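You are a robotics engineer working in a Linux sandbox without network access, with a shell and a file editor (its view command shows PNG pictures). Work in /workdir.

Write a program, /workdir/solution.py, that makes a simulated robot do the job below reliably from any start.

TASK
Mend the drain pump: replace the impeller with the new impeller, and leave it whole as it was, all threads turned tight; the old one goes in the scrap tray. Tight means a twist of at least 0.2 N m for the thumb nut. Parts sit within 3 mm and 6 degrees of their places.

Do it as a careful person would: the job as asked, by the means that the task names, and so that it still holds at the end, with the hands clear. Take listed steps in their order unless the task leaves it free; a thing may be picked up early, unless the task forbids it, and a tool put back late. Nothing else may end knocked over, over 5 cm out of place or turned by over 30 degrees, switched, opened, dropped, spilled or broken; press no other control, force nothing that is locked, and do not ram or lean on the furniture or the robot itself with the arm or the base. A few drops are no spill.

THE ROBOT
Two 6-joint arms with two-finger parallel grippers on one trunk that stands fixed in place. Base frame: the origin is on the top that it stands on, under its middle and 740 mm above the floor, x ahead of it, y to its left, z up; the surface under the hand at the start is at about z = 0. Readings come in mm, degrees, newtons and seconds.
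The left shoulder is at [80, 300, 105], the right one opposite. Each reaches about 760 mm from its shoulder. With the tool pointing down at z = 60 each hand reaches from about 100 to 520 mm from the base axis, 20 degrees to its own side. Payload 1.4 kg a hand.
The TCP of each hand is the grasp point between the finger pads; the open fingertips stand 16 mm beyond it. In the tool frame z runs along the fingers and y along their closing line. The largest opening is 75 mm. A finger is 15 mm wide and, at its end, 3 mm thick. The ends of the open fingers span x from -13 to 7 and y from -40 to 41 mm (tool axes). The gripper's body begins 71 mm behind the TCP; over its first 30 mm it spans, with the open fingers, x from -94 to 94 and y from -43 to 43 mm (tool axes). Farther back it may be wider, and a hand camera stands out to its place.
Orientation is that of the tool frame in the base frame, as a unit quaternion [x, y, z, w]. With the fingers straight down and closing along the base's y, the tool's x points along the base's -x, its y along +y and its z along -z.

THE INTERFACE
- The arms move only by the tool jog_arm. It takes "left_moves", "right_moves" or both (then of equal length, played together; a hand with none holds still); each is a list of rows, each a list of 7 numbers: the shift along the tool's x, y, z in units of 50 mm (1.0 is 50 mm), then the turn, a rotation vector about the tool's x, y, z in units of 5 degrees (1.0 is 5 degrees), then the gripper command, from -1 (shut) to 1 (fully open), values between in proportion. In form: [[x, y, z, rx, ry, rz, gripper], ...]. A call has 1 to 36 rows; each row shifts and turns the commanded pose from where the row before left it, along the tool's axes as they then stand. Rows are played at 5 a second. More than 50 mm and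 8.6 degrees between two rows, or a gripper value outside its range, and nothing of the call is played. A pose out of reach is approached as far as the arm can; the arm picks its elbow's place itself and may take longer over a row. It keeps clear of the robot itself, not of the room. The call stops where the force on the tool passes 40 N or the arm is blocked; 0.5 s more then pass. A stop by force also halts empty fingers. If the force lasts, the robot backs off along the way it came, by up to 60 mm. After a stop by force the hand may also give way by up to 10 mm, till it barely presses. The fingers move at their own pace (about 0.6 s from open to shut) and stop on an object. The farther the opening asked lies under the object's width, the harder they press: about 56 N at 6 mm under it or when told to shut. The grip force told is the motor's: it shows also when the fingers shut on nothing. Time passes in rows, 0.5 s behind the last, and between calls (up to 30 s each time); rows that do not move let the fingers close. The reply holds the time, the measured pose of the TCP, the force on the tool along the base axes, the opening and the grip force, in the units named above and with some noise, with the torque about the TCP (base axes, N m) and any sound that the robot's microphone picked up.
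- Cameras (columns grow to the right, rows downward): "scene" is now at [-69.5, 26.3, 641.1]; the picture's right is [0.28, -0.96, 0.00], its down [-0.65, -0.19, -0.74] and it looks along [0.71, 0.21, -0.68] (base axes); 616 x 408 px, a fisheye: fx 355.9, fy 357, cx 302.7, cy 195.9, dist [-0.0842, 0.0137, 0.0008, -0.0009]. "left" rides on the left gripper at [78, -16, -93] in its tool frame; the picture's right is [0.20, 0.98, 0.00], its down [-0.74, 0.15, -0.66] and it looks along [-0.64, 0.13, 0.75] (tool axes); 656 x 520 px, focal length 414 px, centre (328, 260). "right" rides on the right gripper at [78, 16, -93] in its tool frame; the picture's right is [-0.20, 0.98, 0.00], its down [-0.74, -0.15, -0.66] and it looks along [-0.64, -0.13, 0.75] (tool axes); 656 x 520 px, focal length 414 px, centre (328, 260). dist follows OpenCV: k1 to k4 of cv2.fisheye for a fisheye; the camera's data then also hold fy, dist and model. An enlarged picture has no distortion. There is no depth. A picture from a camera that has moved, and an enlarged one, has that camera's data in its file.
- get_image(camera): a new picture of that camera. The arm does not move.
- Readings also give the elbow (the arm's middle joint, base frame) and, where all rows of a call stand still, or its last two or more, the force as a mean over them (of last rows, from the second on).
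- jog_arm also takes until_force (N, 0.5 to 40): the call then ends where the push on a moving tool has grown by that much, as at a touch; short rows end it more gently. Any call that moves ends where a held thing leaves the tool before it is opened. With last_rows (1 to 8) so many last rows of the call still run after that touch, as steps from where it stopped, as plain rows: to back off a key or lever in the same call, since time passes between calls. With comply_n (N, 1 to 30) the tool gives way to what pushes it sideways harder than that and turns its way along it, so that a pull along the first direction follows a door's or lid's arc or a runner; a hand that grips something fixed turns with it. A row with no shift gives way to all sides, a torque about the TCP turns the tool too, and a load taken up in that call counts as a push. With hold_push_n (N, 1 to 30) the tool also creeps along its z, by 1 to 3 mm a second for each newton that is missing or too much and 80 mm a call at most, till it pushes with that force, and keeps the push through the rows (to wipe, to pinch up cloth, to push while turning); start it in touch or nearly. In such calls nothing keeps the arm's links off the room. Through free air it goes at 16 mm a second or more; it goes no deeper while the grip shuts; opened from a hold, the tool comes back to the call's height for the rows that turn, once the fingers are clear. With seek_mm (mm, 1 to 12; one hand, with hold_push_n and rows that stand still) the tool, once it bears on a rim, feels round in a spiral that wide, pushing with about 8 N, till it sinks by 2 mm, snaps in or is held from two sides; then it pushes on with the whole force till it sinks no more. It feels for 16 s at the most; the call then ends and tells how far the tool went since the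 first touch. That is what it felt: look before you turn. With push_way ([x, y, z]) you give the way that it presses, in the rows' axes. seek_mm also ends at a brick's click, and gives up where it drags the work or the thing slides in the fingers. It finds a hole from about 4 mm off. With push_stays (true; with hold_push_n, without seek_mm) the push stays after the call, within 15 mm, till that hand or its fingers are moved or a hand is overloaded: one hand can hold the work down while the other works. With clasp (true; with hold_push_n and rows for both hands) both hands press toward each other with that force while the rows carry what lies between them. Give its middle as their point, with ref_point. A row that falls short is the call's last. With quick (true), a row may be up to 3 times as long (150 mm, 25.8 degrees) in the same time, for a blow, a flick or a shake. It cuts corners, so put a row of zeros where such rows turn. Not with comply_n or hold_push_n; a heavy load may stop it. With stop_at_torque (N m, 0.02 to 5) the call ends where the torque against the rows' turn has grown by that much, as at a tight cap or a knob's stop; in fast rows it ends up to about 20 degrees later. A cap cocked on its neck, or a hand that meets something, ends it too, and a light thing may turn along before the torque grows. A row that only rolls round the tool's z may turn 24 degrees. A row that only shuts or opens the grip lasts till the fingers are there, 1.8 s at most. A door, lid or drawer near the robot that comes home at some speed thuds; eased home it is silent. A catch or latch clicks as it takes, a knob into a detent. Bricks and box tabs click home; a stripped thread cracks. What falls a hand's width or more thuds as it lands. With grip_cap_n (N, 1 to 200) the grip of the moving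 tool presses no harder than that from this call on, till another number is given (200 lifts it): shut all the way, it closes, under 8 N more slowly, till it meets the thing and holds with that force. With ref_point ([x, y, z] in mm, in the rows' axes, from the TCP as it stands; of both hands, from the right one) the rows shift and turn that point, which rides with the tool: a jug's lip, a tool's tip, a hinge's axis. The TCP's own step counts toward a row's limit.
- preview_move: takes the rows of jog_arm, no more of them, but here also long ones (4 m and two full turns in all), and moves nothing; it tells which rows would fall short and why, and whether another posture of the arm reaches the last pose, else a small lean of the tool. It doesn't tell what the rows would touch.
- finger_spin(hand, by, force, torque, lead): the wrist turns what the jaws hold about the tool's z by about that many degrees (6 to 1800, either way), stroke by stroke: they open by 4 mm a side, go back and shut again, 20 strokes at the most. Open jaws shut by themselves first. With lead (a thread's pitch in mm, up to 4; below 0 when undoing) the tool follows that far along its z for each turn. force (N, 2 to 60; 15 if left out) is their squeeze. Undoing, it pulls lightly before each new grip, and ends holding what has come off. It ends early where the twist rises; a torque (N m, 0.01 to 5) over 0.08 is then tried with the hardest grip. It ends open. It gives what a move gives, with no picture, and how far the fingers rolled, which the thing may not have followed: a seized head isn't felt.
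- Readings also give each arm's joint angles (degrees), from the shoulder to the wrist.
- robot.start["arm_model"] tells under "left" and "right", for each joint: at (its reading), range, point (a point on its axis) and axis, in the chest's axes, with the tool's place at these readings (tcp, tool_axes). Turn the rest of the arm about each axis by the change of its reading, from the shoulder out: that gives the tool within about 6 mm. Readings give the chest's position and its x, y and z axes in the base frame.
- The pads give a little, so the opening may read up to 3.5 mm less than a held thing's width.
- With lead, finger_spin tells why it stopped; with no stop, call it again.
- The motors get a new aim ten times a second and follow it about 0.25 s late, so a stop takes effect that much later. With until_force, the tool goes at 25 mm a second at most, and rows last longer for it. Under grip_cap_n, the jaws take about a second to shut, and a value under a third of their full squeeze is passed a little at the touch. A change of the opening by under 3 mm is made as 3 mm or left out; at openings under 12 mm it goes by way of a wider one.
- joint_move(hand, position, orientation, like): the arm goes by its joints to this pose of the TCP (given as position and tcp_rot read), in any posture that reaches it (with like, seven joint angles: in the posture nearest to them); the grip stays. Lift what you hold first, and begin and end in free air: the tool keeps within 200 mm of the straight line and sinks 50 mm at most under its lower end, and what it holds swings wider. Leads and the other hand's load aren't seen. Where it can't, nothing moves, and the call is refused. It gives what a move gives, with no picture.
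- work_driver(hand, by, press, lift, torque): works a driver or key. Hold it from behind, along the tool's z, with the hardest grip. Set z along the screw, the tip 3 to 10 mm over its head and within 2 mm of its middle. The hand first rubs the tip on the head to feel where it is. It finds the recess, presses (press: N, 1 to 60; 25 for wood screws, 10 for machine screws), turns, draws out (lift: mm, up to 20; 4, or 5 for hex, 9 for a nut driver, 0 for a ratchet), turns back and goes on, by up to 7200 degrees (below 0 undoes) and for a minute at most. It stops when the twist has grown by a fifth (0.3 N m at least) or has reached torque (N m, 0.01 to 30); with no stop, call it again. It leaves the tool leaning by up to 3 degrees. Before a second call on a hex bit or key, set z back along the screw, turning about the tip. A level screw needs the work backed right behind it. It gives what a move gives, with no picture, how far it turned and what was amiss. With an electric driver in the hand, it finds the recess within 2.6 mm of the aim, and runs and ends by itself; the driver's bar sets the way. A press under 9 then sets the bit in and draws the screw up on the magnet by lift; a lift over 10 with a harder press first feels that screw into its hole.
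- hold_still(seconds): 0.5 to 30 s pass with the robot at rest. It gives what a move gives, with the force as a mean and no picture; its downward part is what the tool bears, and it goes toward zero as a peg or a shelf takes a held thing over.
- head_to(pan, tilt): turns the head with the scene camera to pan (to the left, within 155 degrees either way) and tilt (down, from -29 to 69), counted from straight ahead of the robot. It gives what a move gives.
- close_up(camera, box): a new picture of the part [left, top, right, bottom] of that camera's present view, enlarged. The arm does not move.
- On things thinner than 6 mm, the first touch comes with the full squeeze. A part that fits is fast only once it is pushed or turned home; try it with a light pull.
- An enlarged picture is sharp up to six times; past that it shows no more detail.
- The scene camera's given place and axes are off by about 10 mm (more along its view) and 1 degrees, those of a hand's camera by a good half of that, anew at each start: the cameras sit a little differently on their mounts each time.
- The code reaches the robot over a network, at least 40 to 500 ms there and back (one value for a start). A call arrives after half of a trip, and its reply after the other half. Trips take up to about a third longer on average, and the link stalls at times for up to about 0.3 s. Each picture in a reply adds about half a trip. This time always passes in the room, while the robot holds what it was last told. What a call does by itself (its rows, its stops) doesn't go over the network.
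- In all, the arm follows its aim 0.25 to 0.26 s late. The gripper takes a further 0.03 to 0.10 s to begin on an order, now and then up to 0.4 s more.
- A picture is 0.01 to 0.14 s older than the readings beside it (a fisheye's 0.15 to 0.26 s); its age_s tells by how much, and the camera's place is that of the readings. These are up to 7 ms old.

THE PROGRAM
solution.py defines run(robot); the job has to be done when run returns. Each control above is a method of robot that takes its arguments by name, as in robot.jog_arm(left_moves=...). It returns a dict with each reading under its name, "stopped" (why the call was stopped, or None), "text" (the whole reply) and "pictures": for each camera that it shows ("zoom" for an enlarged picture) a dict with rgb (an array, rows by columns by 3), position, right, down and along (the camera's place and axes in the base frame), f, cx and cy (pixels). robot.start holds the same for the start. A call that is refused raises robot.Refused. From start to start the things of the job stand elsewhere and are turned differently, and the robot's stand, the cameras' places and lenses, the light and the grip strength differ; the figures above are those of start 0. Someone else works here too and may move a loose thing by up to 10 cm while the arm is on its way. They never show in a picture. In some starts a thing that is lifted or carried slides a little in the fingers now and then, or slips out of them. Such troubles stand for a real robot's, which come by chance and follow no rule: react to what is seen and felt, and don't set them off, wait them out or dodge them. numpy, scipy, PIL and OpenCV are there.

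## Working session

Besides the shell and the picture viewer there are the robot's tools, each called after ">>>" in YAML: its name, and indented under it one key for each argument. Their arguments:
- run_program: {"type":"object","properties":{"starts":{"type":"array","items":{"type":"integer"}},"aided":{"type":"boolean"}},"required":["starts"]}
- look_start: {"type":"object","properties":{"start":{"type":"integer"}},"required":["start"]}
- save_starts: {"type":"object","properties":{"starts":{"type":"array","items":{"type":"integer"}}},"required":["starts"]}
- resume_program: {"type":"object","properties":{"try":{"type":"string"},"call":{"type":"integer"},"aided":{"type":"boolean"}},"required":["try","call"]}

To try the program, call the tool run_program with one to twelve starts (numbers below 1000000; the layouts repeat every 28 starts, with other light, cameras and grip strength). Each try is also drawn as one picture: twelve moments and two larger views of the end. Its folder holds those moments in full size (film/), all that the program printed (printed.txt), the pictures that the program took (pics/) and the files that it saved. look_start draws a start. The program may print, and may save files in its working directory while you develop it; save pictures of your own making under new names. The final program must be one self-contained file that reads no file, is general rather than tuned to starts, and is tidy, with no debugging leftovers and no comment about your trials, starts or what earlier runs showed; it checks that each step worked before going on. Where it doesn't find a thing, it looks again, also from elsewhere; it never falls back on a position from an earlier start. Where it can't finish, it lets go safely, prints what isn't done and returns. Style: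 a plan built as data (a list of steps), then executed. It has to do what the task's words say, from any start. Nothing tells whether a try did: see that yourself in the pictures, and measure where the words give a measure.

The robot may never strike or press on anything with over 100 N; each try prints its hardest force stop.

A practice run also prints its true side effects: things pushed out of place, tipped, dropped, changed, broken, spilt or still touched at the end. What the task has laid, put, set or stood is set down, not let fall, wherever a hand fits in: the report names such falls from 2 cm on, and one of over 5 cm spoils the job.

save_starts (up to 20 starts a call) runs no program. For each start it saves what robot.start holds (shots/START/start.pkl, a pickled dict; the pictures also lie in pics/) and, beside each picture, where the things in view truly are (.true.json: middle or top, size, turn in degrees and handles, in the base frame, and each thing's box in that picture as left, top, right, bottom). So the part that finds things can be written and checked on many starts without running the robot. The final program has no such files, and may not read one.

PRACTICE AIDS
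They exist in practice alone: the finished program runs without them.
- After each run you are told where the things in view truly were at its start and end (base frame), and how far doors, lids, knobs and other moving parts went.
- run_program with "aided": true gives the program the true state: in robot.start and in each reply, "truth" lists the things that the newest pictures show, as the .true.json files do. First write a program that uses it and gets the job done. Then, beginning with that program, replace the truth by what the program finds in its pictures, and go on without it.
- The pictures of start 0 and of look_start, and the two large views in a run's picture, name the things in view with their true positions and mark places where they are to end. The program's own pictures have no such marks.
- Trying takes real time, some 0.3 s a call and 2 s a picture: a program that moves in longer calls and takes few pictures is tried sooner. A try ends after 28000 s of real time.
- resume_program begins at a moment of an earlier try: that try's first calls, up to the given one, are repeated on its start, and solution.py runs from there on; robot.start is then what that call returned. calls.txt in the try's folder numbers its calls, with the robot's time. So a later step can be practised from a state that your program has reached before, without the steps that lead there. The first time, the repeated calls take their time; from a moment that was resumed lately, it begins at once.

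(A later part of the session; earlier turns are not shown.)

>>> resume_program:
  try: "runs/008_start0"
  call: 28
  aided: true

```text
start 0: the program ran to its end; ended at 220 s after 82 calls; force stops 0; side effects: none; picture: runs/009_start0/film.png
truly, at the start (base frame, mm): pump volute middle [250.0, 44.0, 80.0], turned -90.0 degrees; lint chamber middle [250.0, 57.0, 112.0], turned -90.0 degrees; new impeller middle [130.0, -131.0, 12.0], turned -48.0 degrees; thumb nut middle [250.0, 96.0, 132.0], turned -90.0 degrees; thumb nut middle [250.0, 4.0, 132.0], turned -90.0 degrees; scrap top [269.0, -249.0, 4.0], turned -51.0 degrees; scrap tray middle [269.0, -249.0, 11.0], turned -51.0 degrees; pump leaflet middle [521.0, 12.0, 133.0], turned -94.0 degrees
truly, at the end (base frame, mm): seal ring middle [250.0, 50.0, 63.0], turned -90.0 degrees; pump volute middle [250.0, 44.0, 80.0], turned -90.0 degrees; lint chamber middle [250.0, 57.0, 112.0], turned -90.0 degrees; new impeller middle [130.0, -131.0, 12.0], turned -48.0 degrees; thumb nut middle [250.0, 96.0, 138.0], turned 18.0 degrees; thumb nut middle [250.0, 4.0, 132.0], turned -90.0 degrees; scrap top [269.0, -249.0, 4.0], turned -51.0 degrees; scrap tray middle [269.0, -249.0, 11.0], turned -51.0 degrees; pump leaflet middle [521.0, 12.0, 133.0], turned -94.0 degrees
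```

```bash
cd /workdir; d=$(ls -d runs/* | tail -1); echo $d; head -32 $d/log.txt | cut -c1-200; grep -E 'rise|TRUTH|stopp' $d/log.txt | cut -c1-120
```

```text
runs/009_start0
#29 t33.8 jog_ar l n10 [247.8, 91.1, 141.6] F [3.5, -4.1, 2.3] [0.05, 0.08, 0.08] w 36.0 0.1 
#30 get_image {'camera': 'left'}
   fit 30.1 sight score 0.87 n 476 moved [ 2.67 -1.78  1.41  0.27 -0.19 -0.54] sd [0.27 0.1  0.32 0.09 0.13 0.11] 0.3s
   fit 30.2 run score 0.88 n 100 moved [ 0.04  0.11 -0.08 -0.    0.02 -0.  ] sd [0.24 0.16 0.34 0.29 0.29 0.01] 0.0s
rise -0.081594345115235 off [-1.11  1.16 -1.39  2.59  0.66 -2.28] at [252.11  98.57 143.23]
   TRUTH [('thumb nut', [250.0, 96.0, 132.0], -90.0, 0), ('thumb nut', [250.0, 4.0, 132.0], -90.0, 0)]
#31 t35.5 jog_ar l n1 [244.5, 87.4, 143.3] F [1.1, -0.9, -0.3] [0.04, 0.04, -0.05] w 36.0 0.1 
#32 t36.5 jog_ar l n1 [245.5, 88.7, 142.8] F [1.3, -3.9, 2.9] [0.12, 0.0, -0.03] w 36.0 0.1 
#33 t38.1 jog_ar l n1 [245.4, 88.7, 142.9] F [0.6, -3.1, 2.8] [0.08, -0.04, -0.07] w 24.4 34.0 
#34 t39.1 jog_ar l n1 [245.9, 89.1, 142.8] F [-2.9, 2.5, -2.3] [-0.1, -0.2, -0.17] w 24.4 33.2 
#35 t40.0 jog_ar l n1 [245.2, 88.9, 142.6] F [-2.2, 3.6, -2.1] [0.25, 0.22, -0.21] w 24.4 33.5 
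#36 t41.0 jog_ar l n1 [245.9, 89.1, 142.6] F [-6.4, 4.4, -3.6] [-0.12, -0.33, -0.16] w 24.4 33.2 
#37 t42.0 jog_ar l n1 [245.5, 88.3, 142.6] F [3.1, -1.5, 0.6] [0.21, 0.48, -0.18] w 24.4 33.9 
#38 t42.9 jog_ar l n1 [245.9, 88.3, 142.7] F [2.2, -3.5, 2.3] [0.12, 0.51, -0.18] w 24.4 33.4 
#39 t43.9 jog_ar l n1 [245.4, 88.8, 142.3] F [-4.7, 3.5, -4.4] [-0.01, -0.23, -0.11] w 24.4 34.8 
#40 t44.8 jog_ar l n1 [246.5, 88.4, 142.5] F [-3.1, 2.2, -2.4] [0.03, 0.22, -0.17] w 24.4 33.8 
#41 t45.8 jog_ar l n1 [245.5, 88.4, 142.4] F [-2.5, 3.9, -2.2] [0.01, 0.18, -0.13] w 24.4 33.8 
#42 t46.8 jog_ar l n1 [246.0, 87.9, 142.4] F [-0.9, 0.3, -0.4] [0.02, 0.1, -0.11] w 24.4 33.7 
#43 t47.8 jog_ar l n1 [246.2, 87.8, 142.3] F [1.0, -1.8, 2.5] [0.28, 0.07, -0.14] w 24.4 33.6 
#44 t52.1 jog_ar l n18 [252.0, 91.0, 143.2] F [3.9, -3.9, 4.2] [0.32, 0.01, -0.11] w 24.4 33.0 
at [252.65 100.64 143.89]
#45 t53.2 jog_ar l n1 [252.2, 89.5, 143.7] F [3.7, -2.7, 2.9] [0.17, -0.02, -0.06] w 36.3 0.1 
#46 t58.6 jog_ar l n23 [245.9, 87.0, 142.2] F [4.8, -5.2, 3.6] [0.0, 0.05, 0.06] w 36.3 0.0 
SAVED k0 at call 46
#47 get_image {'camera': 'left'}
   fit 47.1 sight score 0.87 n 474 moved [-0.83  0.07  0.01 -0.02  0.3   0.24] sd [0.28 0.1  0.32 0.09 0.14 0.11] 0.3s
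   fit 47.2 run score 0.84 n 98 moved [-0.03  0.07  0.26  0.   -0.    0.  ] sd [0.24 0.16 0.36 0.29 0.29 0.01] 0.0s
rise 0.17714360390705508 off [-1.19  0.89 -1.09  2.28  0.51 -2.6 ] at [250.42  94.37 143.56]
   TRUTH [('thumb nut', [250.0, 96.0, 133.0], 72.0, 0), ('thumb nut', [250.0, 4.0, 132.0], -90.0, 0)]
#48 t60.3 jog_ar l n1 [245.4, 88.5, 142.6] F [0.1, -0.4, -0.7] [-0.04, -0.03, -0.05] w 36.3 0.1 
#49 t61.2 jog_ar l n1 [245.0, 88.5, 142.7] F [-0.7, -0.2, 0.6] [-0.06, -0.15, -0.02] w 25.1 10.2 
#50 t66.4 jog_ar l n22 [252.2, 90.7, 143.4] F [2.4, -1.7, 2.4] [0.0, -0.01, -0.13] w 24.9 9.5 
rise -0.081594345115235 off [-1.11  1.16 -1.39  2.59  0.66 -2.28] at [252.11  98.57 143.23]
   TRUTH [('thumb nut', [250.0, 96.0, 132.0], -90.0, 0), ('thumb nut', [250.0, 4.0, 132.0], -90.0, 0)]
rise 0.17714360390705508 off [-1.19  0.89 -1.09  2.28  0.51 -2.6 ] at [250.42  94.37 143.56]
   TRUTH [('thumb nut', [250.0, 96.0, 133.0], 72.0, 0), ('thumb nut', [250.0, 4.0, 132.0], -90.0, 0)]
rise 0.46379566435314246 off [-1.18  0.84 -1.    2.22  0.58 -2.56] at [248.76  96.02 144.02]
   TRUTH [('thumb nut', [250.0, 96.0, 133.0], -133.0, 0), ('thumb nut', [250.0, 4.0, 132.0], -90.0, 0)]
rise 0.902875080208446 off [-1.05  0.87 -1.07  2.24  0.68 -2.4 ] at [248.56  95.47 144.53]
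   TRUTH [('thumb nut', [250.0, 96.0, 134.0], 26.0, 0), ('thumb nut', [250.0, 4.0, 132.0], -90.0, 0)]
rise 1.4122801812478087 off [-1.15  1.   -1.18  2.32  0.56 -2.43] at [250.41  95.85 145.65]
   TRUTH [('thumb nut', [250.0, 96.0, 134.0], -174.0, 0), ('thumb nut', [250.0, 4.0, 132.0], -90.0, 0)]
rise 1.723804077764001 off [-1.06  0.91 -1.1   2.25  0.75 -2.37] at [250.24  96.68 147.52]
   TRUTH [('thumb nut', [250.0, 96.0, 135.0], -15.0, 0), ('thumb nut', [250.0, 4.0, 132.0], -90.0, 0)]
rise 2.1538496925230817 off [-1.18  0.94 -1.16  2.38  0.57 -2.58] at [250.18  95.05 145.89]
   TRUTH [('thumb nut', [250.0, 96.0, 135.0], 142.0, 0), ('thumb nut', [250.0, 4.0, 132.0], -90.0, 0)]
rise 2.5299306856873898 off [-1.17  0.84 -1.    2.26  0.56 -2.55] at [247.67  96.31 146.34]
   TRUTH [('thumb nut', [250.0, 96.0, 135.0], -59.0, 0), ('thumb nut', [250.0, 4.0, 132.0], -90.0, 0)]
rise 2.9221494335209997 off [-1.22  0.9  -1.12  2.36  0.44 -2.52] at [248.48  96.67 147.87]
   TRUTH [('thumb nut', [250.0, 96.0, 136.0], 103.0, 0), ('thumb nut', [250.0, 4.0, 132.0], -90.0, 0)]
rise 3.490428645583904 off [-1.    0.93 -1.1   2.27  0.7  -2.48] at [248.9   95.11 149.5 ]
   TRUTH [('thumb nut', [250.0, 96.0, 136.0], -99.0, 0), ('thumb nut', [250.0, 4.0, 132.0], -90.0, 0)]
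rise 3.827093795030237 off [-1.21  0.95 -1.19  2.32  0.5  -2.56] at [249.76  95.24 149.45]
   TRUTH [('thumb nut', [250.0, 96.0, 137.0], 61.0, 0), ('thumb nut', [250.0, 4.0, 132.0], -90.0, 0)]
rise 4.337658593361539 off [-1.11  0.89 -1.07  2.29  0.62 -2.44] at [249.15  94.97 150.63]
   TRUTH [('thumb nut', [250.0, 96.0, 137.0], -139.0, 0), ('thumb nut', [250.0, 4.0, 132.0], -90.0, 0)]
```

```bash
cd /workdir && ls && ls src dev runs && cat mk.sh && wc -l src/* dev/*.py
```

```text
dev
mk.sh
mont.py
pics
runs
shots
solution.py
src
start0
dev:
__pycache__
base0.py
bundle.py
calls.py
dbg.py
e1.py
e2.py
e3.py
e4.py
e5.py
e6.py
hdr.py
kin.py
model0.py
vis0.py
vis1.py

runs:
002_start0
004_start0
005_start0
006_start0
007_start1
007_start3
007_start8
008_start0
009_start0

src:
10_geometry.py
20_shapes.py
30_vision.py
40_arm.py
#!/bin/bash
# mk.sh exp.py : src + debug + experiment
cd /workdir; cat src/*.py dev/dbg.py "$@" > solution.py
  144 src/10_geometry.py
   53 src/20_shapes.py
  223 src/30_vision.py
  124 src/40_arm.py
   29 dev/base0.py
   34 dev/bundle.py
    7 dev/calls.py
   55 dev/dbg.py
   23 dev/e1.py
   21 dev/e2.py
   17 dev/e3.py
   22 dev/e4.py
   13 dev/e5.py
   21 dev/e6.py
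   19 dev/hdr.py
   29 dev/kin.py
   12 dev/model0.py
   12 dev/vis0.py
  136 dev/vis1.py
  994 total
```

```bash
cd /workdir && cat src/10_geometry.py src/20_shapes.py
```

```text
"""Mend the drain pump: swap its impeller, scrap the old one, and close it up tight.

Lengths are in mm and angles in degrees. A pose is a 4 x 4 matrix.
"""
from collections import namedtuple

import cv2
import numpy as np
from scipy.spatial.transform import Rotation


class Trouble(Exception):
    """A step did not work."""


# ---------------------------------------------------------------- geometry

def rx(angle):
    c, s = np.cos(np.radians(angle)), np.sin(np.radians(angle))
    return np.array([[1, 0, 0], [0, c, -s], [0, s, c]])


def ry(angle):
    c, s = np.cos(np.radians(angle)), np.sin(np.radians(angle))
    return np.array([[c, 0, s], [0, 1, 0], [-s, 0, c]])


def rz(angle):
    c, s = np.cos(np.radians(angle)), np.sin(np.radians(angle))
    return np.array([[c, -s, 0], [s, c, 0], [0, 0, 1]])


def frame(R=np.eye(3), p=(0, 0, 0)):
    T = np.eye(4)
    T[:3, :3], T[:3, 3] = R, p
    return T


def shift(x=0, y=0, z=0):
    return frame(p=(x, y, z))


def inv(T):
    return frame(T[:3, :3].T, -T[:3, :3].T @ T[:3, 3])


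def act(T, points):
    return np.asarray(points, float) @ T[:3, :3].T + T[:3, 3]


def twist(v):
    return frame(Rotation.from_rotvec(v[3:], degrees=True).as_matrix(), v[:3])


def untwist(T):
    return np.r_[T[:3, 3], Rotation.from_matrix(T[:3, :3]).as_rotvec(degrees=True)]


def norm(v, axis=None):
    return np.linalg.norm(v, axis=axis)


def wrap(angle, period=360):
    return (angle + period / 2) % period - period / 2


def heading(T):
    return np.degrees(np.arctan2(T[1, 0], T[0, 0]))


def lean(T):
    """The angle between a pose's z and the upright."""
    return np.degrees(np.arccos(np.clip(T[2, 2], -1, 1)))


def standing(xy, yaw=0, z=0):
    return frame(rz(yaw), (xy[0], xy[1], z))


def pointing_down(p, yaw, tilt=0):
    """A tool pose; with a tilt the fingers point away from the hand's camera."""
    return frame(rz(yaw) @ np.diag([-1., 1, -1]) @ ry(-tilt), p)


def between(A, B, mm, degrees=6):
    """Poses along the straight way from A to B, without A."""
    v = untwist(inv(A) @ B)
    n = int(np.ceil(max(norm(v[:3]) / mm, norm(v[3:]) / degrees, 1e-6)))
    return [A @ twist(v * (i + 1) / n) for i in range(n)]


# -------------------------------------------------------------- kinematics

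SIDE = {'left': 1, 'right': -1}
LIMITS = np.array([[-148, 173], [-88, 118], [2, 175], [-88, 88], [2, 178], [-118, 118]], float)
UPPER_ARM, FOREARM, FOREARM_BEND, WRIST = 264.0, 252.24, 13.76, 74.0
WRIST_TO_TCP = np.array([44.2, 0, 166.2])


def arm_root(side):
    return np.array([60., 300 * SIDE[side], 105])


def arm_chain(side, q):
    """The tool's pose, and the places of shoulder, elbow and both wrist joints."""
    s = SIDE[side]
    R = rz(-s * q[0])
    joints = [arm_root(side) + R @ [20, 0, 0]]
    links = (0, 0, UPPER_ARM), ry(-FOREARM_BEND) @ [0, 0, FOREARM], (0, 0, WRIST)
    for angle, link in zip(q[1:4], links):
        R = R @ ry(angle)
        joints.append(joints[-1] + R @ link)
    R = R @ rx(-s * (q[4] - 90)) @ rz(-s * q[5])
    return frame(R, joints[-1] + R @ WRIST_TO_TCP), np.array(joints)


def forward(side, q):
    return arm_chain(side, q)[0]


def inverse(side, T):
    """Joint angles for a tool pose; beyond reach, the elbow's angle is out of range."""
    s, R = SIDE[side], T[:3, :3]
    w = T[:3, 3] - R @ WRIST_TO_TCP - arm_root(side)
    swing = np.degrees(np.arctan2(w[1], w[0]))
    R = rz(-swing) @ R
    yaw = np.degrees(np.arcsin(np.clip(-R[1, 2], -1, 1)))
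    pitch = np.degrees(np.arctan2(R[0, 2], R[2, 2])) % 360
    R = rx(-yaw) @ ry(-pitch) @ R
    roll = np.degrees(np.arctan2(R[1, 0], R[0, 0]))
    out = np.hypot(w[0], w[1]) - 20 - WRIST * np.sin(np.radians(pitch))
    up = w[2] - WRIST * np.cos(np.radians(pitch))
    c = (out ** 2 + up ** 2 - UPPER_ARM ** 2 - FOREARM ** 2) / (2 * UPPER_ARM * FOREARM)
    bend = np.arccos(c) if abs(c) <= 1 else -1.
    shoulder = np.degrees(np.arctan2(out, up) - np.arctan2(FOREARM * np.sin(bend), UPPER_ARM + FOREARM * c))
    elbow = np.degrees(bend) + FOREARM_BEND
    return np.array([-s * swing, shoulder, elbow, pitch - shoulder - elbow, 90 - s * yaw, -s * roll])


def joint_room(q):
    """How far the nearest joint is from its end."""
    return min((q - LIMITS[:, 0]).min(), (LIMITS[:, 1] - q).min())


# ------------------------------------------------------------------ shapes

Solid = namedtuple('Solid', 'round colour R centre half')
ROD_AXES = {'x': ry(90), 'y': rx(-90), 'z': np.eye(3)}


def rod(colour, radius, low, high, at=(0, 0), axis='z'):
    centre = np.insert(np.array(at, float), 'xyz'.index(axis), (low + high) / 2)
    return Solid(True, colour, ROD_AXES[axis], centre, np.array([radius, radius, (high - low) / 2]))


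def block(colour, x, y, z, R=np.eye(3)):
    spans = np.array([x, y, z], float)
    return Solid(False, colour, R, R @ spans.mean(1), (spans[:, 1] - spans[:, 0]) / 2)


def both(size):
    return -size, size


# Each shape stands on z = 0, with the line of the pump's two studs along x.
STUD, STUD_TOP = 46, 138
BASE = [
    block('slate', both(75), both(49.9), (0, 4.7)),
    block('black', both(29.8), both(21.9), (4.7, 33)),
    block('copper', both(18), (22, 42.9), (8.8, 39.7)),
    rod('black', 17, 33, 52.3),
    rod('black', 32.8, 52.3, 59.7),
    block('black', both(55.2), both(10), (53, 58.7)),
    rod('red', 29.1, 59.7, 64.2),
    *[rod('steel', 4, 4.7, 6.2, (x, y)) for x in both(65.4) for y in both(40.3)],
    *[rod('steel', 3, 58.7, STUD_TOP, (x, 0)) for x in both(STUD)]]
VOLUTE = [
    rod('grey', 27.8, -.6, 30),
    block('grey', both(40), both(1.5), (0, 30)),
    rod('grey', 9.3, 0, 65.7, (18.5, 13.4), 'x'),
    *[rod('grey', 7.9, -.6, 30, (x, 0)) for x in both(STUD)]]
CHAMBER = [
    rod('blue', 27.8, 0, 25.6),
    block('blue', both(40), both(1.5), (0, 28.6)),
    rod('blue', 9.3, -67.7, 0, (-18.4, 14), 'x'),
    rod('black', 20.4, 25.6, 29.8),
    block('black', both(2.8), both(17.7), (29.8, 33.4)),
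    *[rod('blue', 7.9, 0, 30.3, (x, 0)) for x in both(STUD)]]
NUT = [rod('brass', 12.7, 5.4, 15), rod('brass', 7.1, 0, 5.4)]

# The outer front edge and the inner back edge of a finger; y counts from its pad.
FINGER_EDGES = (
    np.array([[5.4, 3.53, 14], [5.38, 4.59, 8], [5.4, 6.01, 0], [5.32, 7.45, -8], [5.62, 10.31, -16],
              [5.56, 14.6, -26], [5.6, 18.75, -36], [5.54, 22.99, -46]]),
    np.array([[-9.17, .06, 14], [-21.84, .37, 0], [-34.64, 1.33, -14], [-47.53, 2.17, -28]]))
```

```bash
cd /workdir && cat src/30_vision.py src/40_arm.py
```

```text
# ------------------------------------------------ fitting shapes to pictures

Edges = namedtuple('Edges', 'points pixels normals weights')
Fit = namedtuple('Fit', 'pose cov score count')


class Picture:
    """A picture without distortion. Poses given to it are in its camera's frame."""

    def __init__(self, data):
        self.rgb, self.f = data['rgb'], data['f']
        self.centre = np.array([data['cx'], data['cy']]) - .5
        self.size = np.array(self.rgb.shape[1::-1])
        U, _, V = np.linalg.svd(np.c_[data['right'], data['down'], data['along']])
        self.camera = frame(U @ V, data['position'])
        self.hidden = np.zeros(self.rgb.shape[:2], np.uint8)
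        root = np.sqrt(cv2.GaussianBlur(self.rgb.astype(np.float32), (0, 0), .7) + 8)
        grey = root.mean(2, keepdims=True)
        self.tones = np.concatenate([grey, 1.2 * (root - grey)], 2)
        self.ridge_maps = None

    def project(self, points):
        return points[..., :2] / np.maximum(points[..., 2:], 1) * self.f + self.centre

    def rays(self, pixels):
        return np.c_[(pixels - self.centre) / self.f, np.ones(len(pixels))]

    def hide(self, points, margin):
        """Leave the hull of these points out of all fits."""
        hull = cv2.convexHull(self.project(points).clip(-5000, 5000).astype(np.int32))
        cv2.fillConvexPoly(self.hidden, hull, 1)
        cv2.polylines(self.hidden, [hull], True, 1, 2 * margin)

    def shows(self, pixels):
        inside = ((pixels > 4) & (pixels < self.size - 5)).all(1)
        u, v = pixels[inside].round().astype(int).T
        inside[inside] = self.hidden[v, u] == 0
        return inside

    def cast(self, bodies, pixels):
        """Depth, solid's number and face normal of the first thing under each pixel."""
        rays = self.rays(pixels)
        depth, which, normal = np.full(len(rays), 1e9), np.full(len(rays), -1), np.zeros((len(rays), 3))
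        for k, (solid, T) in enumerate((s, T) for shape, T in bodies for s in shape):
            R = T[:3, :3] @ solid.R
            o, d = -(act(T, solid.centre) @ R) / solid.half, rays @ R / solid.half
            d[abs(d) < 1e-12] = 1e-12
            a, b = (-1 - o) / d, (1 - o) / d
            near, far = np.minimum(a, b), np.maximum(a, b)
            if solid.round:
                A, B = d[:, 0] ** 2 + d[:, 1] ** 2, d[:, :2] @ o[:2]
                D = B * B - A * (o[:2] @ o[:2] - 1)
                root = np.sqrt(np.maximum(D, 0))
                near[:, 0] = near[:, 1] = np.where(D > 0, (-B - root) / A, 1e9)
                far[:, 0] = far[:, 1] = (root - B) / A
            t = near.max(1)
            hit = np.flatnonzero((t < far.min(1)) & (t > 0) & (t < depth))
            face = near[hit].argmax(1)
            n = np.eye(3)[face] * -np.sign(d[hit])
            if solid.round:
                n = np.where(face[:, None] < 2, (o + t[hit, None] * d[hit]) * [1, 1, 0], n)
            depth[hit], which[hit], normal[hit] = t[hit], k, n @ R.T
        return depth, which, normal

    def across(self, T, points, tangents):
        """Pixels and edge normals of points, and whether their edge is seen from its side."""
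        seen = act(T, points)
        pixels = self.project(seen)
        step = self.project(act(T, points + .1 * tangents)) - pixels
        length = norm(step, 1) + 1e-9
        return pixels, step[:, ::-1] * [1, -1] / length[:, None], (seen[:, 2] > 20) & (length * seen[:, 2] > .02 * self.f)

    def edges(self, shape, T, others=(), gap=3.5):
        """The edges of a shape that should show, every few pixels."""
        step = gap * norm(act(T, shape[0].centre)) / self.f
        lines = [outline(solid, inv(T)[:3, 3], step) for solid in shape]
        points, tangents = (np.vstack(part) for part in zip(*lines))
        owner = np.repeat(np.arange(len(shape)), [len(p) for p, _ in lines])
        pixels, normals, ok = self.across(T, points, tangents)
        ok &= self.shows(pixels)
        points, owner, pixels, normals = points[ok], owner[ok], pixels[ok], normals[ok]
        bodies = [(shape, T), *others]
        beside = pixels + np.array([-2.5, -.3, .3, 2.5])[:, None, None] * normals
        depth, which, face = self.cast(bodies, beside.reshape(-1, 2))
        depth, which, face = depth.reshape(4, -1), which.reshape(4, -1), face.reshape(4, -1, 3)
        colour = np.array([s.colour for body in bodies for s in body[0]] + [''])[which]
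        crease = ((face[:-1] * face[1:]).sum(2) < .6) & (which[:-1] >= 0) & (which[1:] >= 0)
        contrast = colour[:-1] != colour[1:]
        ok = (which[1:3] == owner).any(0) & (depth[1:3].min(0) > act(T, points)[:, 2] - 2.5)
        ok &= ~(crease | contrast)[::2].any(0)
        ok &= contrast[1] | ((crease[1] | (abs(depth[1] - depth[2]) > 4)) & (colour[1] != 'black'))
        return Edges(points[ok], pixels[ok], normals[ok], np.where(contrast[1], 1, .5)[ok])

    def match(self, edges, reach):
        """For each edge point the nearest strong change of tone across it, and its strength."""
        steps = np.arange(-reach - 2, reach + 2.01, .5)
        along, profile = edges.normals[:, ::-1] * [1, -1], 0
        for k in (-1.2, 0, 1.2):
            at = ((edges.pixels + k * along)[:, None] + steps[:, None] * edges.normals[:, None]).astype(np.float32)
            profile = profile + cv2.remap(self.tones, at, None, cv2.INTER_LINEAR, borderMode=cv2.BORDER_REPLICATE) / 3
        change, steps = norm(profile[:, 4:] - profile[:, :-4], 2), steps[3:-3]
        before, here, after = change[:, :-2], change[:, 1:-1], change[:, 2:]
        merit = ((here >= after) & (here > before)) * np.minimum(here, 2) * np.exp(-.5 * (steps / (.8 * reach)) ** 2)
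        best = np.arange(len(merit)), merit.argmax(1)
        a, b, c = before[best], here[best], after[best]
        offset = steps[best[1]] + .25 * np.clip((a - c) / np.minimum(a - 2 * b + c, -1e-6), -1, 1)
        return edges.pixels + offset[:, None] * edges.normals, (merit[best] > 0) * np.clip((b - .25) / .75, 0, 1)

    def ridges(self):
        """Half-size maps of edge strength, for eight directions."""
        if self.ridge_maps is None:
            soft = cv2.GaussianBlur(self.tones, (0, 0), 1.2)
            gx, gy = cv2.Sobel(soft, -1, 1, 0) / 8, cv2.Sobel(soft, -1, 0, 1) / 8
            maps = []
            for angle in np.arange(8) * np.pi / 8:
                c, s = np.float32([np.cos(angle), np.sin(angle)])
                m = np.clip(norm(gx * c + gy * s, 2) - 1.5 * norm(gy * c - gx * s, 2), 0, .35) * (self.hidden == 0)
                m = cv2.GaussianBlur(cv2.dilate(m, np.ones((3, 3))), (0, 0), 1.5)[::2, ::2]
                maps.append(m - .7 * cv2.blur(m, (15, 15)))
            self.ridge_maps = np.array(maps)
        return self.ridge_maps

    def slide(self, edges, T, reach, scales):
        """Poses, best first, got by sliding and scaling the edges over the picture."""
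        k, pad = int(reach / 2), 40
        maps = np.pad(self.ridges(), ((0, 0), (k + pad, k + pad), (k + pad, k + pad)))
        way = np.round(np.arctan2(edges.normals[:, 1], edges.normals[:, 0]) / np.pi * 8).astype(int) % 8
        middle, found = act(T, edges.points.mean(0)), []
        for scale in scales:
            scaled = frame(p=middle * (1 / scale - 1)) @ T
            at = (self.project(act(scaled, edges.points)) / 2).round().astype(int) + pad
            at = at.clip(0, np.array(maps.shape[:0:-1]) - 2 * k - 1)
            votes = sum(w * maps[a, v:v + 2 * k + 1, u:u + 2 * k + 1] for (u, v), a, w in zip(at, way, edges.weights))
            v, u = np.unravel_index(votes.argmax(), votes.shape)
            step = np.array([u - k, v - k]) * 2 * middle[2] / scale / self.f
            found.append((votes.max(), shift(*step) @ scaled))
        return [T for _, T in sorted(found, key=lambda pair: -pair[0])]

    def refine(self, edges_at, expected, cov, T, reaches):
        """Pull a pose onto the picture's edges; cov tells how far it may be from the expected one."""
        trust = np.linalg.inv(cov)
        for reach in reaches:
            edges = edges_at(T)
            if len(edges.points) < 12:
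                return Fit(expected, cov, 0, 0)
            goals, strength = self.match(edges, reach)
            strength = strength * edges.weights
            for _ in range(4):
                seen = act(T, edges.points)
                miss = ((goals - self.project(seen)) * edges.normals).sum(1)
                slope = np.c_[edges.normals, -(edges.normals * seen[:, :2]).sum(1) / seen[:, 2]]
                slope = slope * (self.f / seen[:, 2:]) @ T[:3, :3]
                J = np.c_[slope, np.radians(np.cross(edges.points, slope))]
                w = strength / (1 + (miss / max(.6, reach / 3)) ** 2) ** 2 / 3
                H = J.T @ (J * w[:, None]) + trust
                T = T @ twist(np.linalg.solve(H, J.T @ (w * miss) - trust @ untwist(inv(expected) @ T)))
        return Fit(T, np.linalg.inv(H), (strength * (abs(miss) < 1)).sum() / edges.weights.sum(), len(miss))

    def fit(self, edges_at, expected, cov, wide=0, scales=(.89, .925, .96, 1, 1.04, 1.08, 1.12)):
        """The best pose near the expected one, or within so many pixels of it."""
        starts, edges = [expected], edges_at(expected)
        if wide and len(edges.points) >= 12:
            starts += self.slide(edges, expected, wide, scales)[:3]
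        return max((self.refine(edges_at, expected, cov, T, (10, 8, 6, 4, 3, 2)) for T in starts), key=lambda f: f.score)


def outline(solid, eye, step):
    """Points and tangents on a solid's edges and silhouettes."""
    points, tangents = [], []

    def line(through, axis):
        n = max(1, int(2 * solid.half[axis] / step))
        row = np.tile(np.array(through, float), (n, 1))
        row[:, axis] = (np.arange(n) + .5) / n * 2 - 1
        points.append(row)
        tangents.append(np.tile(np.eye(3)[axis], (n, 1)))

    if solid.round:
        a = np.linspace(0, 2 * np.pi, max(10, int(2 * np.pi * solid.half[0] / step)), endpoint=False)
        for end in both(1):
            points.append(np.c_[np.cos(a), np.sin(a), np.full(len(a), end)])
            tangents.append(np.c_[-np.sin(a), np.cos(a), 0 * a])
        x, y, _ = (eye - solid.centre) @ solid.R / solid.half
        if np.hypot(x, y) > 1:
            for a in np.arctan2(y, x) + np.array(both(np.arccos(1 / np.hypot(x, y)))):
                line((np.cos(a), np.sin(a), 0), 2)
    else:
        for axis in range(3):
            for u in both(1):
                for v in both(1):
                    line(np.insert([u, v], axis, 0), axis)
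    return np.vstack(points) * solid.half @ solid.R.T + solid.centre, np.vstack(tangents) @ solid.R.T


def finger_edges(picture, T, width):
    """The silhouettes of both fingers, as their own camera sees them."""
    points, tangents = [], []
    for side in both(1):
        for line in FINGER_EDGES:
            line = (line + [0, width / 2, 0]) * [1, side, 1]
            for a, b in zip(line[:-1], line[1:]):
                n = int(abs(a[2] - b[2]) / 1.5)
                points.append(a + (np.arange(n)[:, None] + .5) / n * (b - a))
                tangents.append(np.tile((b - a) / norm(b - a), (n, 1)))
    points = np.vstack(points)
    pixels, normals, ok = picture.across(T, points, np.vstack(tangents))
    ok &= picture.shows(pixels) & ((points[:, 0] > 0) | (np.sign(points[:, 1]) * inv(T)[1, 3] < width / 2 - 6))
    return Edges(points[ok], pixels[ok], normals[ok], np.ones(ok.sum()))


def hide_gripper(picture, T, width):
    tip = [[5.4, 0, 17], [-7, 0, 17], [5.4, 3, 17], [5.4, 7.5, -8], [5.4, 0, -8], [-29, 1, -8]]
    root = [[5.4, 7.5, -8], [5.4, 0, -8], [-29, 1, -8], [5.5, 26, -52], [5.5, 26, -70], [5.5, 2, -70], [-78, 4, -60]]
    for side in both(1):
        for hull in (tip, root):
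            picture.hide(act(T, (np.array(hull) + [0, width / 2, 0]) * [1, side, 1]), 4)
    picture.hide(act(T, [[x, y, z] for x in (-100, 4) for y in both(62) for z in (-57, -75)]), 4)


def spread(*deviations):
    return np.diag(np.square(np.array(deviations, float)))


# --------------------------------------------------------------------- arms

OPEN, SHUT = 75., 0.


class Arm:
    """One soft arm. Its true joint angles are its readings plus offsets that its camera keeps up to date."""

    def __init__(self, robot, side):
        self.robot, self.side, self.opening = robot, side, OPEN
        self.offsets, self.doubt = np.zeros(6), spread(1.2, 1.5, 1.5, 2.5, 2, 2.5)
        self.friction = np.array([.35, .4, .4, .65, .55, .4])
        self.sag, self.push = np.zeros(6), np.zeros(6)
        self.q = None
        self.note(robot.start)
        self.command = forward(side, self.q)
        self.mount = inv(self.command) @ Picture(robot.start['pictures'][side]).camera
        self.eye = self.mount

    def note(self, reply):
        R = Rotation.from_quat(reply[self.side + '_tcp_rot']).as_matrix()
        q = inverse(self.side, frame(R, reply[self.side + '_position']))
        if self.q is not None:
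            moved = norm(q - self.q)
            self.doubt = self.doubt + spread(.5, .6, .6, .7, .6, .7) * min(1, .03 + moved / 40)
        self.q, self.width = q, reply[self.side + '_width']
        self.force = np.array(reply[self.side + '_force'])
        self.moment = np.array(reply[self.side + '_moment'])
        return reply

    @property
    def pose(self):
        return forward(self.side, self.q + self.offsets)

    def joints(self, T):
        """The readings at which the tool truly has this pose."""
        return inverse(self.side, T) - self.offsets

    def rows(self, aims, mm=30, degrees=7):
        rows, grip = [], float(np.clip(self.opening / OPEN * 2 - 1, -1, 1))
        for aim in aims:
            for T in between(self.command, aim, mm, degrees):
                rows.append([*(untwist(inv(self.command) @ T) / [50, 50, 50, 5, 5, 5]).tolist(), grip])
                self.command = T
        return rows

    def jog(self, rows, **options):
        for i in range(0, len(rows), 36):
            reply = self.note(self.robot.jog_arm(**{self.side + '_moves': rows[i:i + 36]}, **options))
            if reply['stopped']:
                self.command = forward(self.side, self.q + self.sag)
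                break
        return reply

    def follow(self, path, **options):
        """Go through joint readings, leading each joint by what its friction holds back."""
        aims, last = [], self.q
        for q in path:
            self.push = self.friction * np.clip((q - last) / .15, -1, 1)
            aim = np.clip(q + self.sag + self.push, LIMITS[:, 0] + .3, LIMITS[:, 1] - .3)
            aims.append(forward(self.side, aim))
            last = q
        return self.jog(self.rows(aims, 45, 8.3), **options)

    def line(self, T, mm=20, **options):
        """Move the tool straight to a pose, by so many mm a row."""
        return self.follow([self.joints(P) for P in between(self.pose, T, mm)], **options)

    def settle(self, T, mm=1., degrees=.6, tries=5):
        """Nudge the tool until its readings put it at a pose."""
        goal = self.joints(T)
        for _ in range(tries):
            miss = untwist(inv(self.pose) @ T)
            if norm(miss[:3]) < mm and norm(miss[3:]) < degrees:
                break
            error = goal - self.q
            way = np.sign(error) * (abs(error) > .05)
            self.push = np.where(way == np.sign(self.push), self.push + .8 * error, .7 * way * self.friction)
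            self.jog(self.rows([forward(self.side, goal + self.sag + self.push)]))

    def fingers(self, opening, **options):
        self.opening = opening
        return self.jog(self.rows([self.command] * (4 if opening == SHUT else 1)), **options)

    def resume_command(self):
        """Make the commanded pose known again, after a call that moved it by itself."""
        self.command, self.push = forward(self.side, self.q + self.sag), np.zeros(6)
        self.note(self.robot.joint_move(
            hand=self.side, position=self.command[:3, 3].tolist(),
            orientation=Rotation.from_matrix(self.command[:3, :3]).as_quat().tolist()))

    def look(self):
        picture = Picture(self.robot.get_image(camera=self.side)['pictures'][self.side])
        picture.camera = self.pose @ self.eye
        hide_gripper(picture, inv(self.eye), self.width)
        return picture

    def find_eye(self):
        """Measure where the camera sits on the hand, from the fingers in its picture."""
        picture = Picture(self.robot.get_image(camera=self.side)['pictures'][self.side])
        fit = picture.fit(lambda T: finger_edges(picture, T, self.width), inv(self.mount),
                          spread(8, 8, 8, .4, .4, .4), 70, np.arange(.84, 1.19, .03))
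        if fit.score > .7:
            self.eye = inv(fit.pose)
        return fit.score > .7

    def sight(self, picture, shape, place, others=(), wide=0):
        """Correct the joint offsets by a shape whose place is known."""
        def view(offsets):
            return inv(forward(self.side, self.q + offsets) @ self.eye) @ place
        expected = view(self.offsets)
        J = np.array([untwist(inv(expected) @ view(self.offsets + .01 * e)) / .01 for e in np.eye(6)]).T
        fit = picture.fit(lambda T: picture.edges(shape, T, others), expected, J @ self.doubt @ J.T, wide)
        if fit.score > .5:
            picture.camera = place @ inv(fit.pose)
            self.offsets = inverse(self.side, picture.camera @ inv(self.eye)) - self.q
            self.doubt = np.linalg.solve(J, np.linalg.solve(J, fit.cov).T)
        return fit


def moved(shape, T):
    return [s._replace(R=T[:3, :3] @ s.R, centre=act(T, s.centre)) for s in shape]
```

```bash
cd /workdir && cat dev/dbg.py dev/e6.py dev/calls.py mont.py
```

```text
# development only: logging, overlays
import pickle, sys, time, os
np.set_printoptions(precision=2,suppress=True,linewidth=200)
LOGF=open('log.txt','a') if os.path.basename(os.getcwd()).count('_start') else sys.stdout
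def log(*a): print(*a,file=LOGF,flush=True)
def overlay(pic,edges_at,fit,scale=1):
    im=cv2.resize((255*(pic.rgb/255.)**.8).astype('uint8'),None,fx=scale,fy=scale,interpolation=cv2.INTER_CUBIC)
    e=edges_at(fit.pose)
    if len(e.points):
        g,w=pic.match(e,2); ok=(norm(g-e.pixels,1)<1)&(w>0)
        for p,o in zip(e.pixels,ok): cv2.circle(im,tuple(int(x) for x in ((p+.5)*scale-.5)*16),12,(0,255,0) if o else (255,0,255),-1,cv2.LINE_AA,4)
    return im
class Rec:
    n=0; truth=None
    def __init__(s,robot):
        s.r=robot; s.start=robot.start; s.Refused=robot.Refused; s.calls=[]; s.last=robot.start; s.truth=robot.start.get('truth')
    def __getattr__(s,name):
        def f(**k):
            try: r=getattr(s.r,name)(**k)
            except s.Refused as e:
                log('REFUSED',name,e); raise
            Rec.n+=1
            e={a:b for a,b in r.items() if a!='pictures'}
            if r.get('truth'): s.truth=r['truth']
            with open('calls.pkl','ab') as F: pickle.dump((Rec.n,name,k,e),F)
            h=k.get('hand') or ('left' if 'left_moves' in k else 'right' if 'right_moves' in k else None)
            opts={a:b for a,b in k.items() if not a.endswith('moves') and a not in('hand','position','orientation')}
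            if h and h+'_position' in r:
                extra=[l for l in r['text'].split('\n') if not l.startswith(('t:','left_','right_','chest','head pan')) and 'joints allow' not in l]
                log(f"#{Rec.n} t{r['t']} {name[:6]} {h[0]} n{len(k.get(h+'_moves',[]))}",r[h+'_position'],'F',r[h+'_force'],r[h+'_moment'],'w',r[h+'_width'],r[h+'_grip_force'],opts or '',*extra)
                s.last=r
            else: log(f'#{Rec.n}',name,opts)
            for p in r.get('pictures',{}).values(): p['n']=Rec.n
            return r
        return f
_init=Picture.__init__
def _i(s,d): _init(s,d); s.n=d.get('n',0); s.k=0; s.data=d
Picture.__init__=_i
_fit=Picture.fit
def _f(s,edges_at,expected,cov,*a,**k):
    t=time.time(); f=_fit(s,edges_at,expected,cov,*a,**k); s.k+=1
    log(f'   fit {s.n}.{s.k} {sys._getframe(1).f_code.co_name} score {f.score:.2f} n {f.count} moved',untwist(inv(expected)@f.pose),'sd',np.sqrt(np.diag(f.cov)),f'{time.time()-t:.1f}s')
    if LOGF is not sys.stdout: cv2.imwrite(f'fit{s.n:04d}_{s.k}.jpg',overlay(s,edges_at,f)[...,::-1],[1,92])
    return f
Picture.fit=_f
def true(robot,name): return [t for t in robot.truth if t['name']==name]
def tell(robot,*names):
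    log('   TRUTH',[(t['name'],t['centre'],t['yaw'],t['tilt']) for t in robot.truth if 'centre' in t and any(n in t['name'] for n in names)])
def keep(name,**k): pickle.dump(k,open(name+'.pkl','wb'))
def keep_view(name,arm,pic,**k): keep(name,data=pic.data,camera=pic.camera,hidden=pic.hidden,eye=arm.eye,pose=arm.pose,width=arm.width,**k)
def save_arm(name,*arms,**k): keep(name,arms=[{a:b for a,b in x.__dict__.items() if a!='robot'} for x in arms],n=Rec.n,**k); log('SAVED',name,'at call',Rec.n)
def load_arm(path,robot):
    d=pickle.load(open(path,'rb')); out=[]
    for a in d['arms']: x=Arm.__new__(Arm); x.__dict__.update(a); x.robot=robot; out.append(x)
    Rec.n=d['n']; return out,d
def pumpshape(n):
    parts=[BASE,moved(VOLUTE,shift(z=65)),moved(CHAMBER,shift(z=95)),moved(NUT,shift(STUD,0,125)),moved(NUT,shift(-STUD,0,125))]
    return sum(parts[:n],[])
def run(robot):
    r=Rec(robot); (A,),d=load_arm('/workdir/runs/008_start0/s1.pkl',r); W=standing((250,50),-90); S=pumpshape(4)
    z=144.5; P=lambda yaw,dz=0: pointing_down((250,96,z+dz),yaw)
    def arc(a,b,step=7.5,dz=0,**k): return A.follow([A.joints(P(y,dz)) for y in np.linspace(a,b,int(abs(b-a)/step)+2)[1:]],**k)
    A.opening=36; arc(-60,-130); rise=0
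    for k in range(12):
        pic=A.look(); N=inv(pic.camera)@W@shift(-STUD,0,125+rise)
        A.sight(pic,S,W,[(NUT,N)]); N=inv(pic.camera)@W@shift(-STUD,0,125+rise)
        f=pic.fit(lambda T: pic.edges(NUT,T),N,spread(.3,.3,2,.3,.3,.01)); rise=(inv(W)@pic.camera@f.pose)[2,3]-125
        log('rise',rise,'off',A.offsets,'at',A.pose[:3,3]); tell(r,'nut'); z=144.5+rise
        A.settle(P(-130),1.5,1,2)
        A.fingers(20 if k==0 else 23.5); 
        if k==0:
            for a in range(-130,-100,3): arc(a,a+3)
            arc(-100,30)
        else: arc(-130,30)
        log('at',A.pose[:3,3]); A.fingers(36); arc(30,-130)
        save_arm(f'k{k}',A,rise=rise)
import pickle
def calls(d):
    out=[]
    with open(d+'/calls.pkl','rb') as F:
        while True:
            try: out.append(pickle.load(F))
            except EOFError: return out
import sys
from PIL import Image, ImageDraw
def mont(files,out,cols=2,size=None,label=True):
    ims=[Image.open(f).convert('RGB') for f in files]
    if size: ims=[i.resize((size,int(i.height*size/i.width)),Image.LANCZOS) for i in ims]
    w=max(i.width for i in ims);h=max(i.height for i in ims)
    rows=(len(ims)+cols-1)//cols
    M=Image.new('RGB',(w*cols,h*rows))
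    for k,i in enumerate(ims):
        if label: ImageDraw.Draw(i).text((3,3),'/'.join(files[k].split('/')[-3:]),fill=(255,255,0))
        M.paste(i,((k%cols)*w,(k//cols)*h))
    M.save(out)
if __name__=='__main__':
    mont(sys.argv[4:],sys.argv[1],int(sys.argv[2]),int(sys.argv[3]) or None)
```

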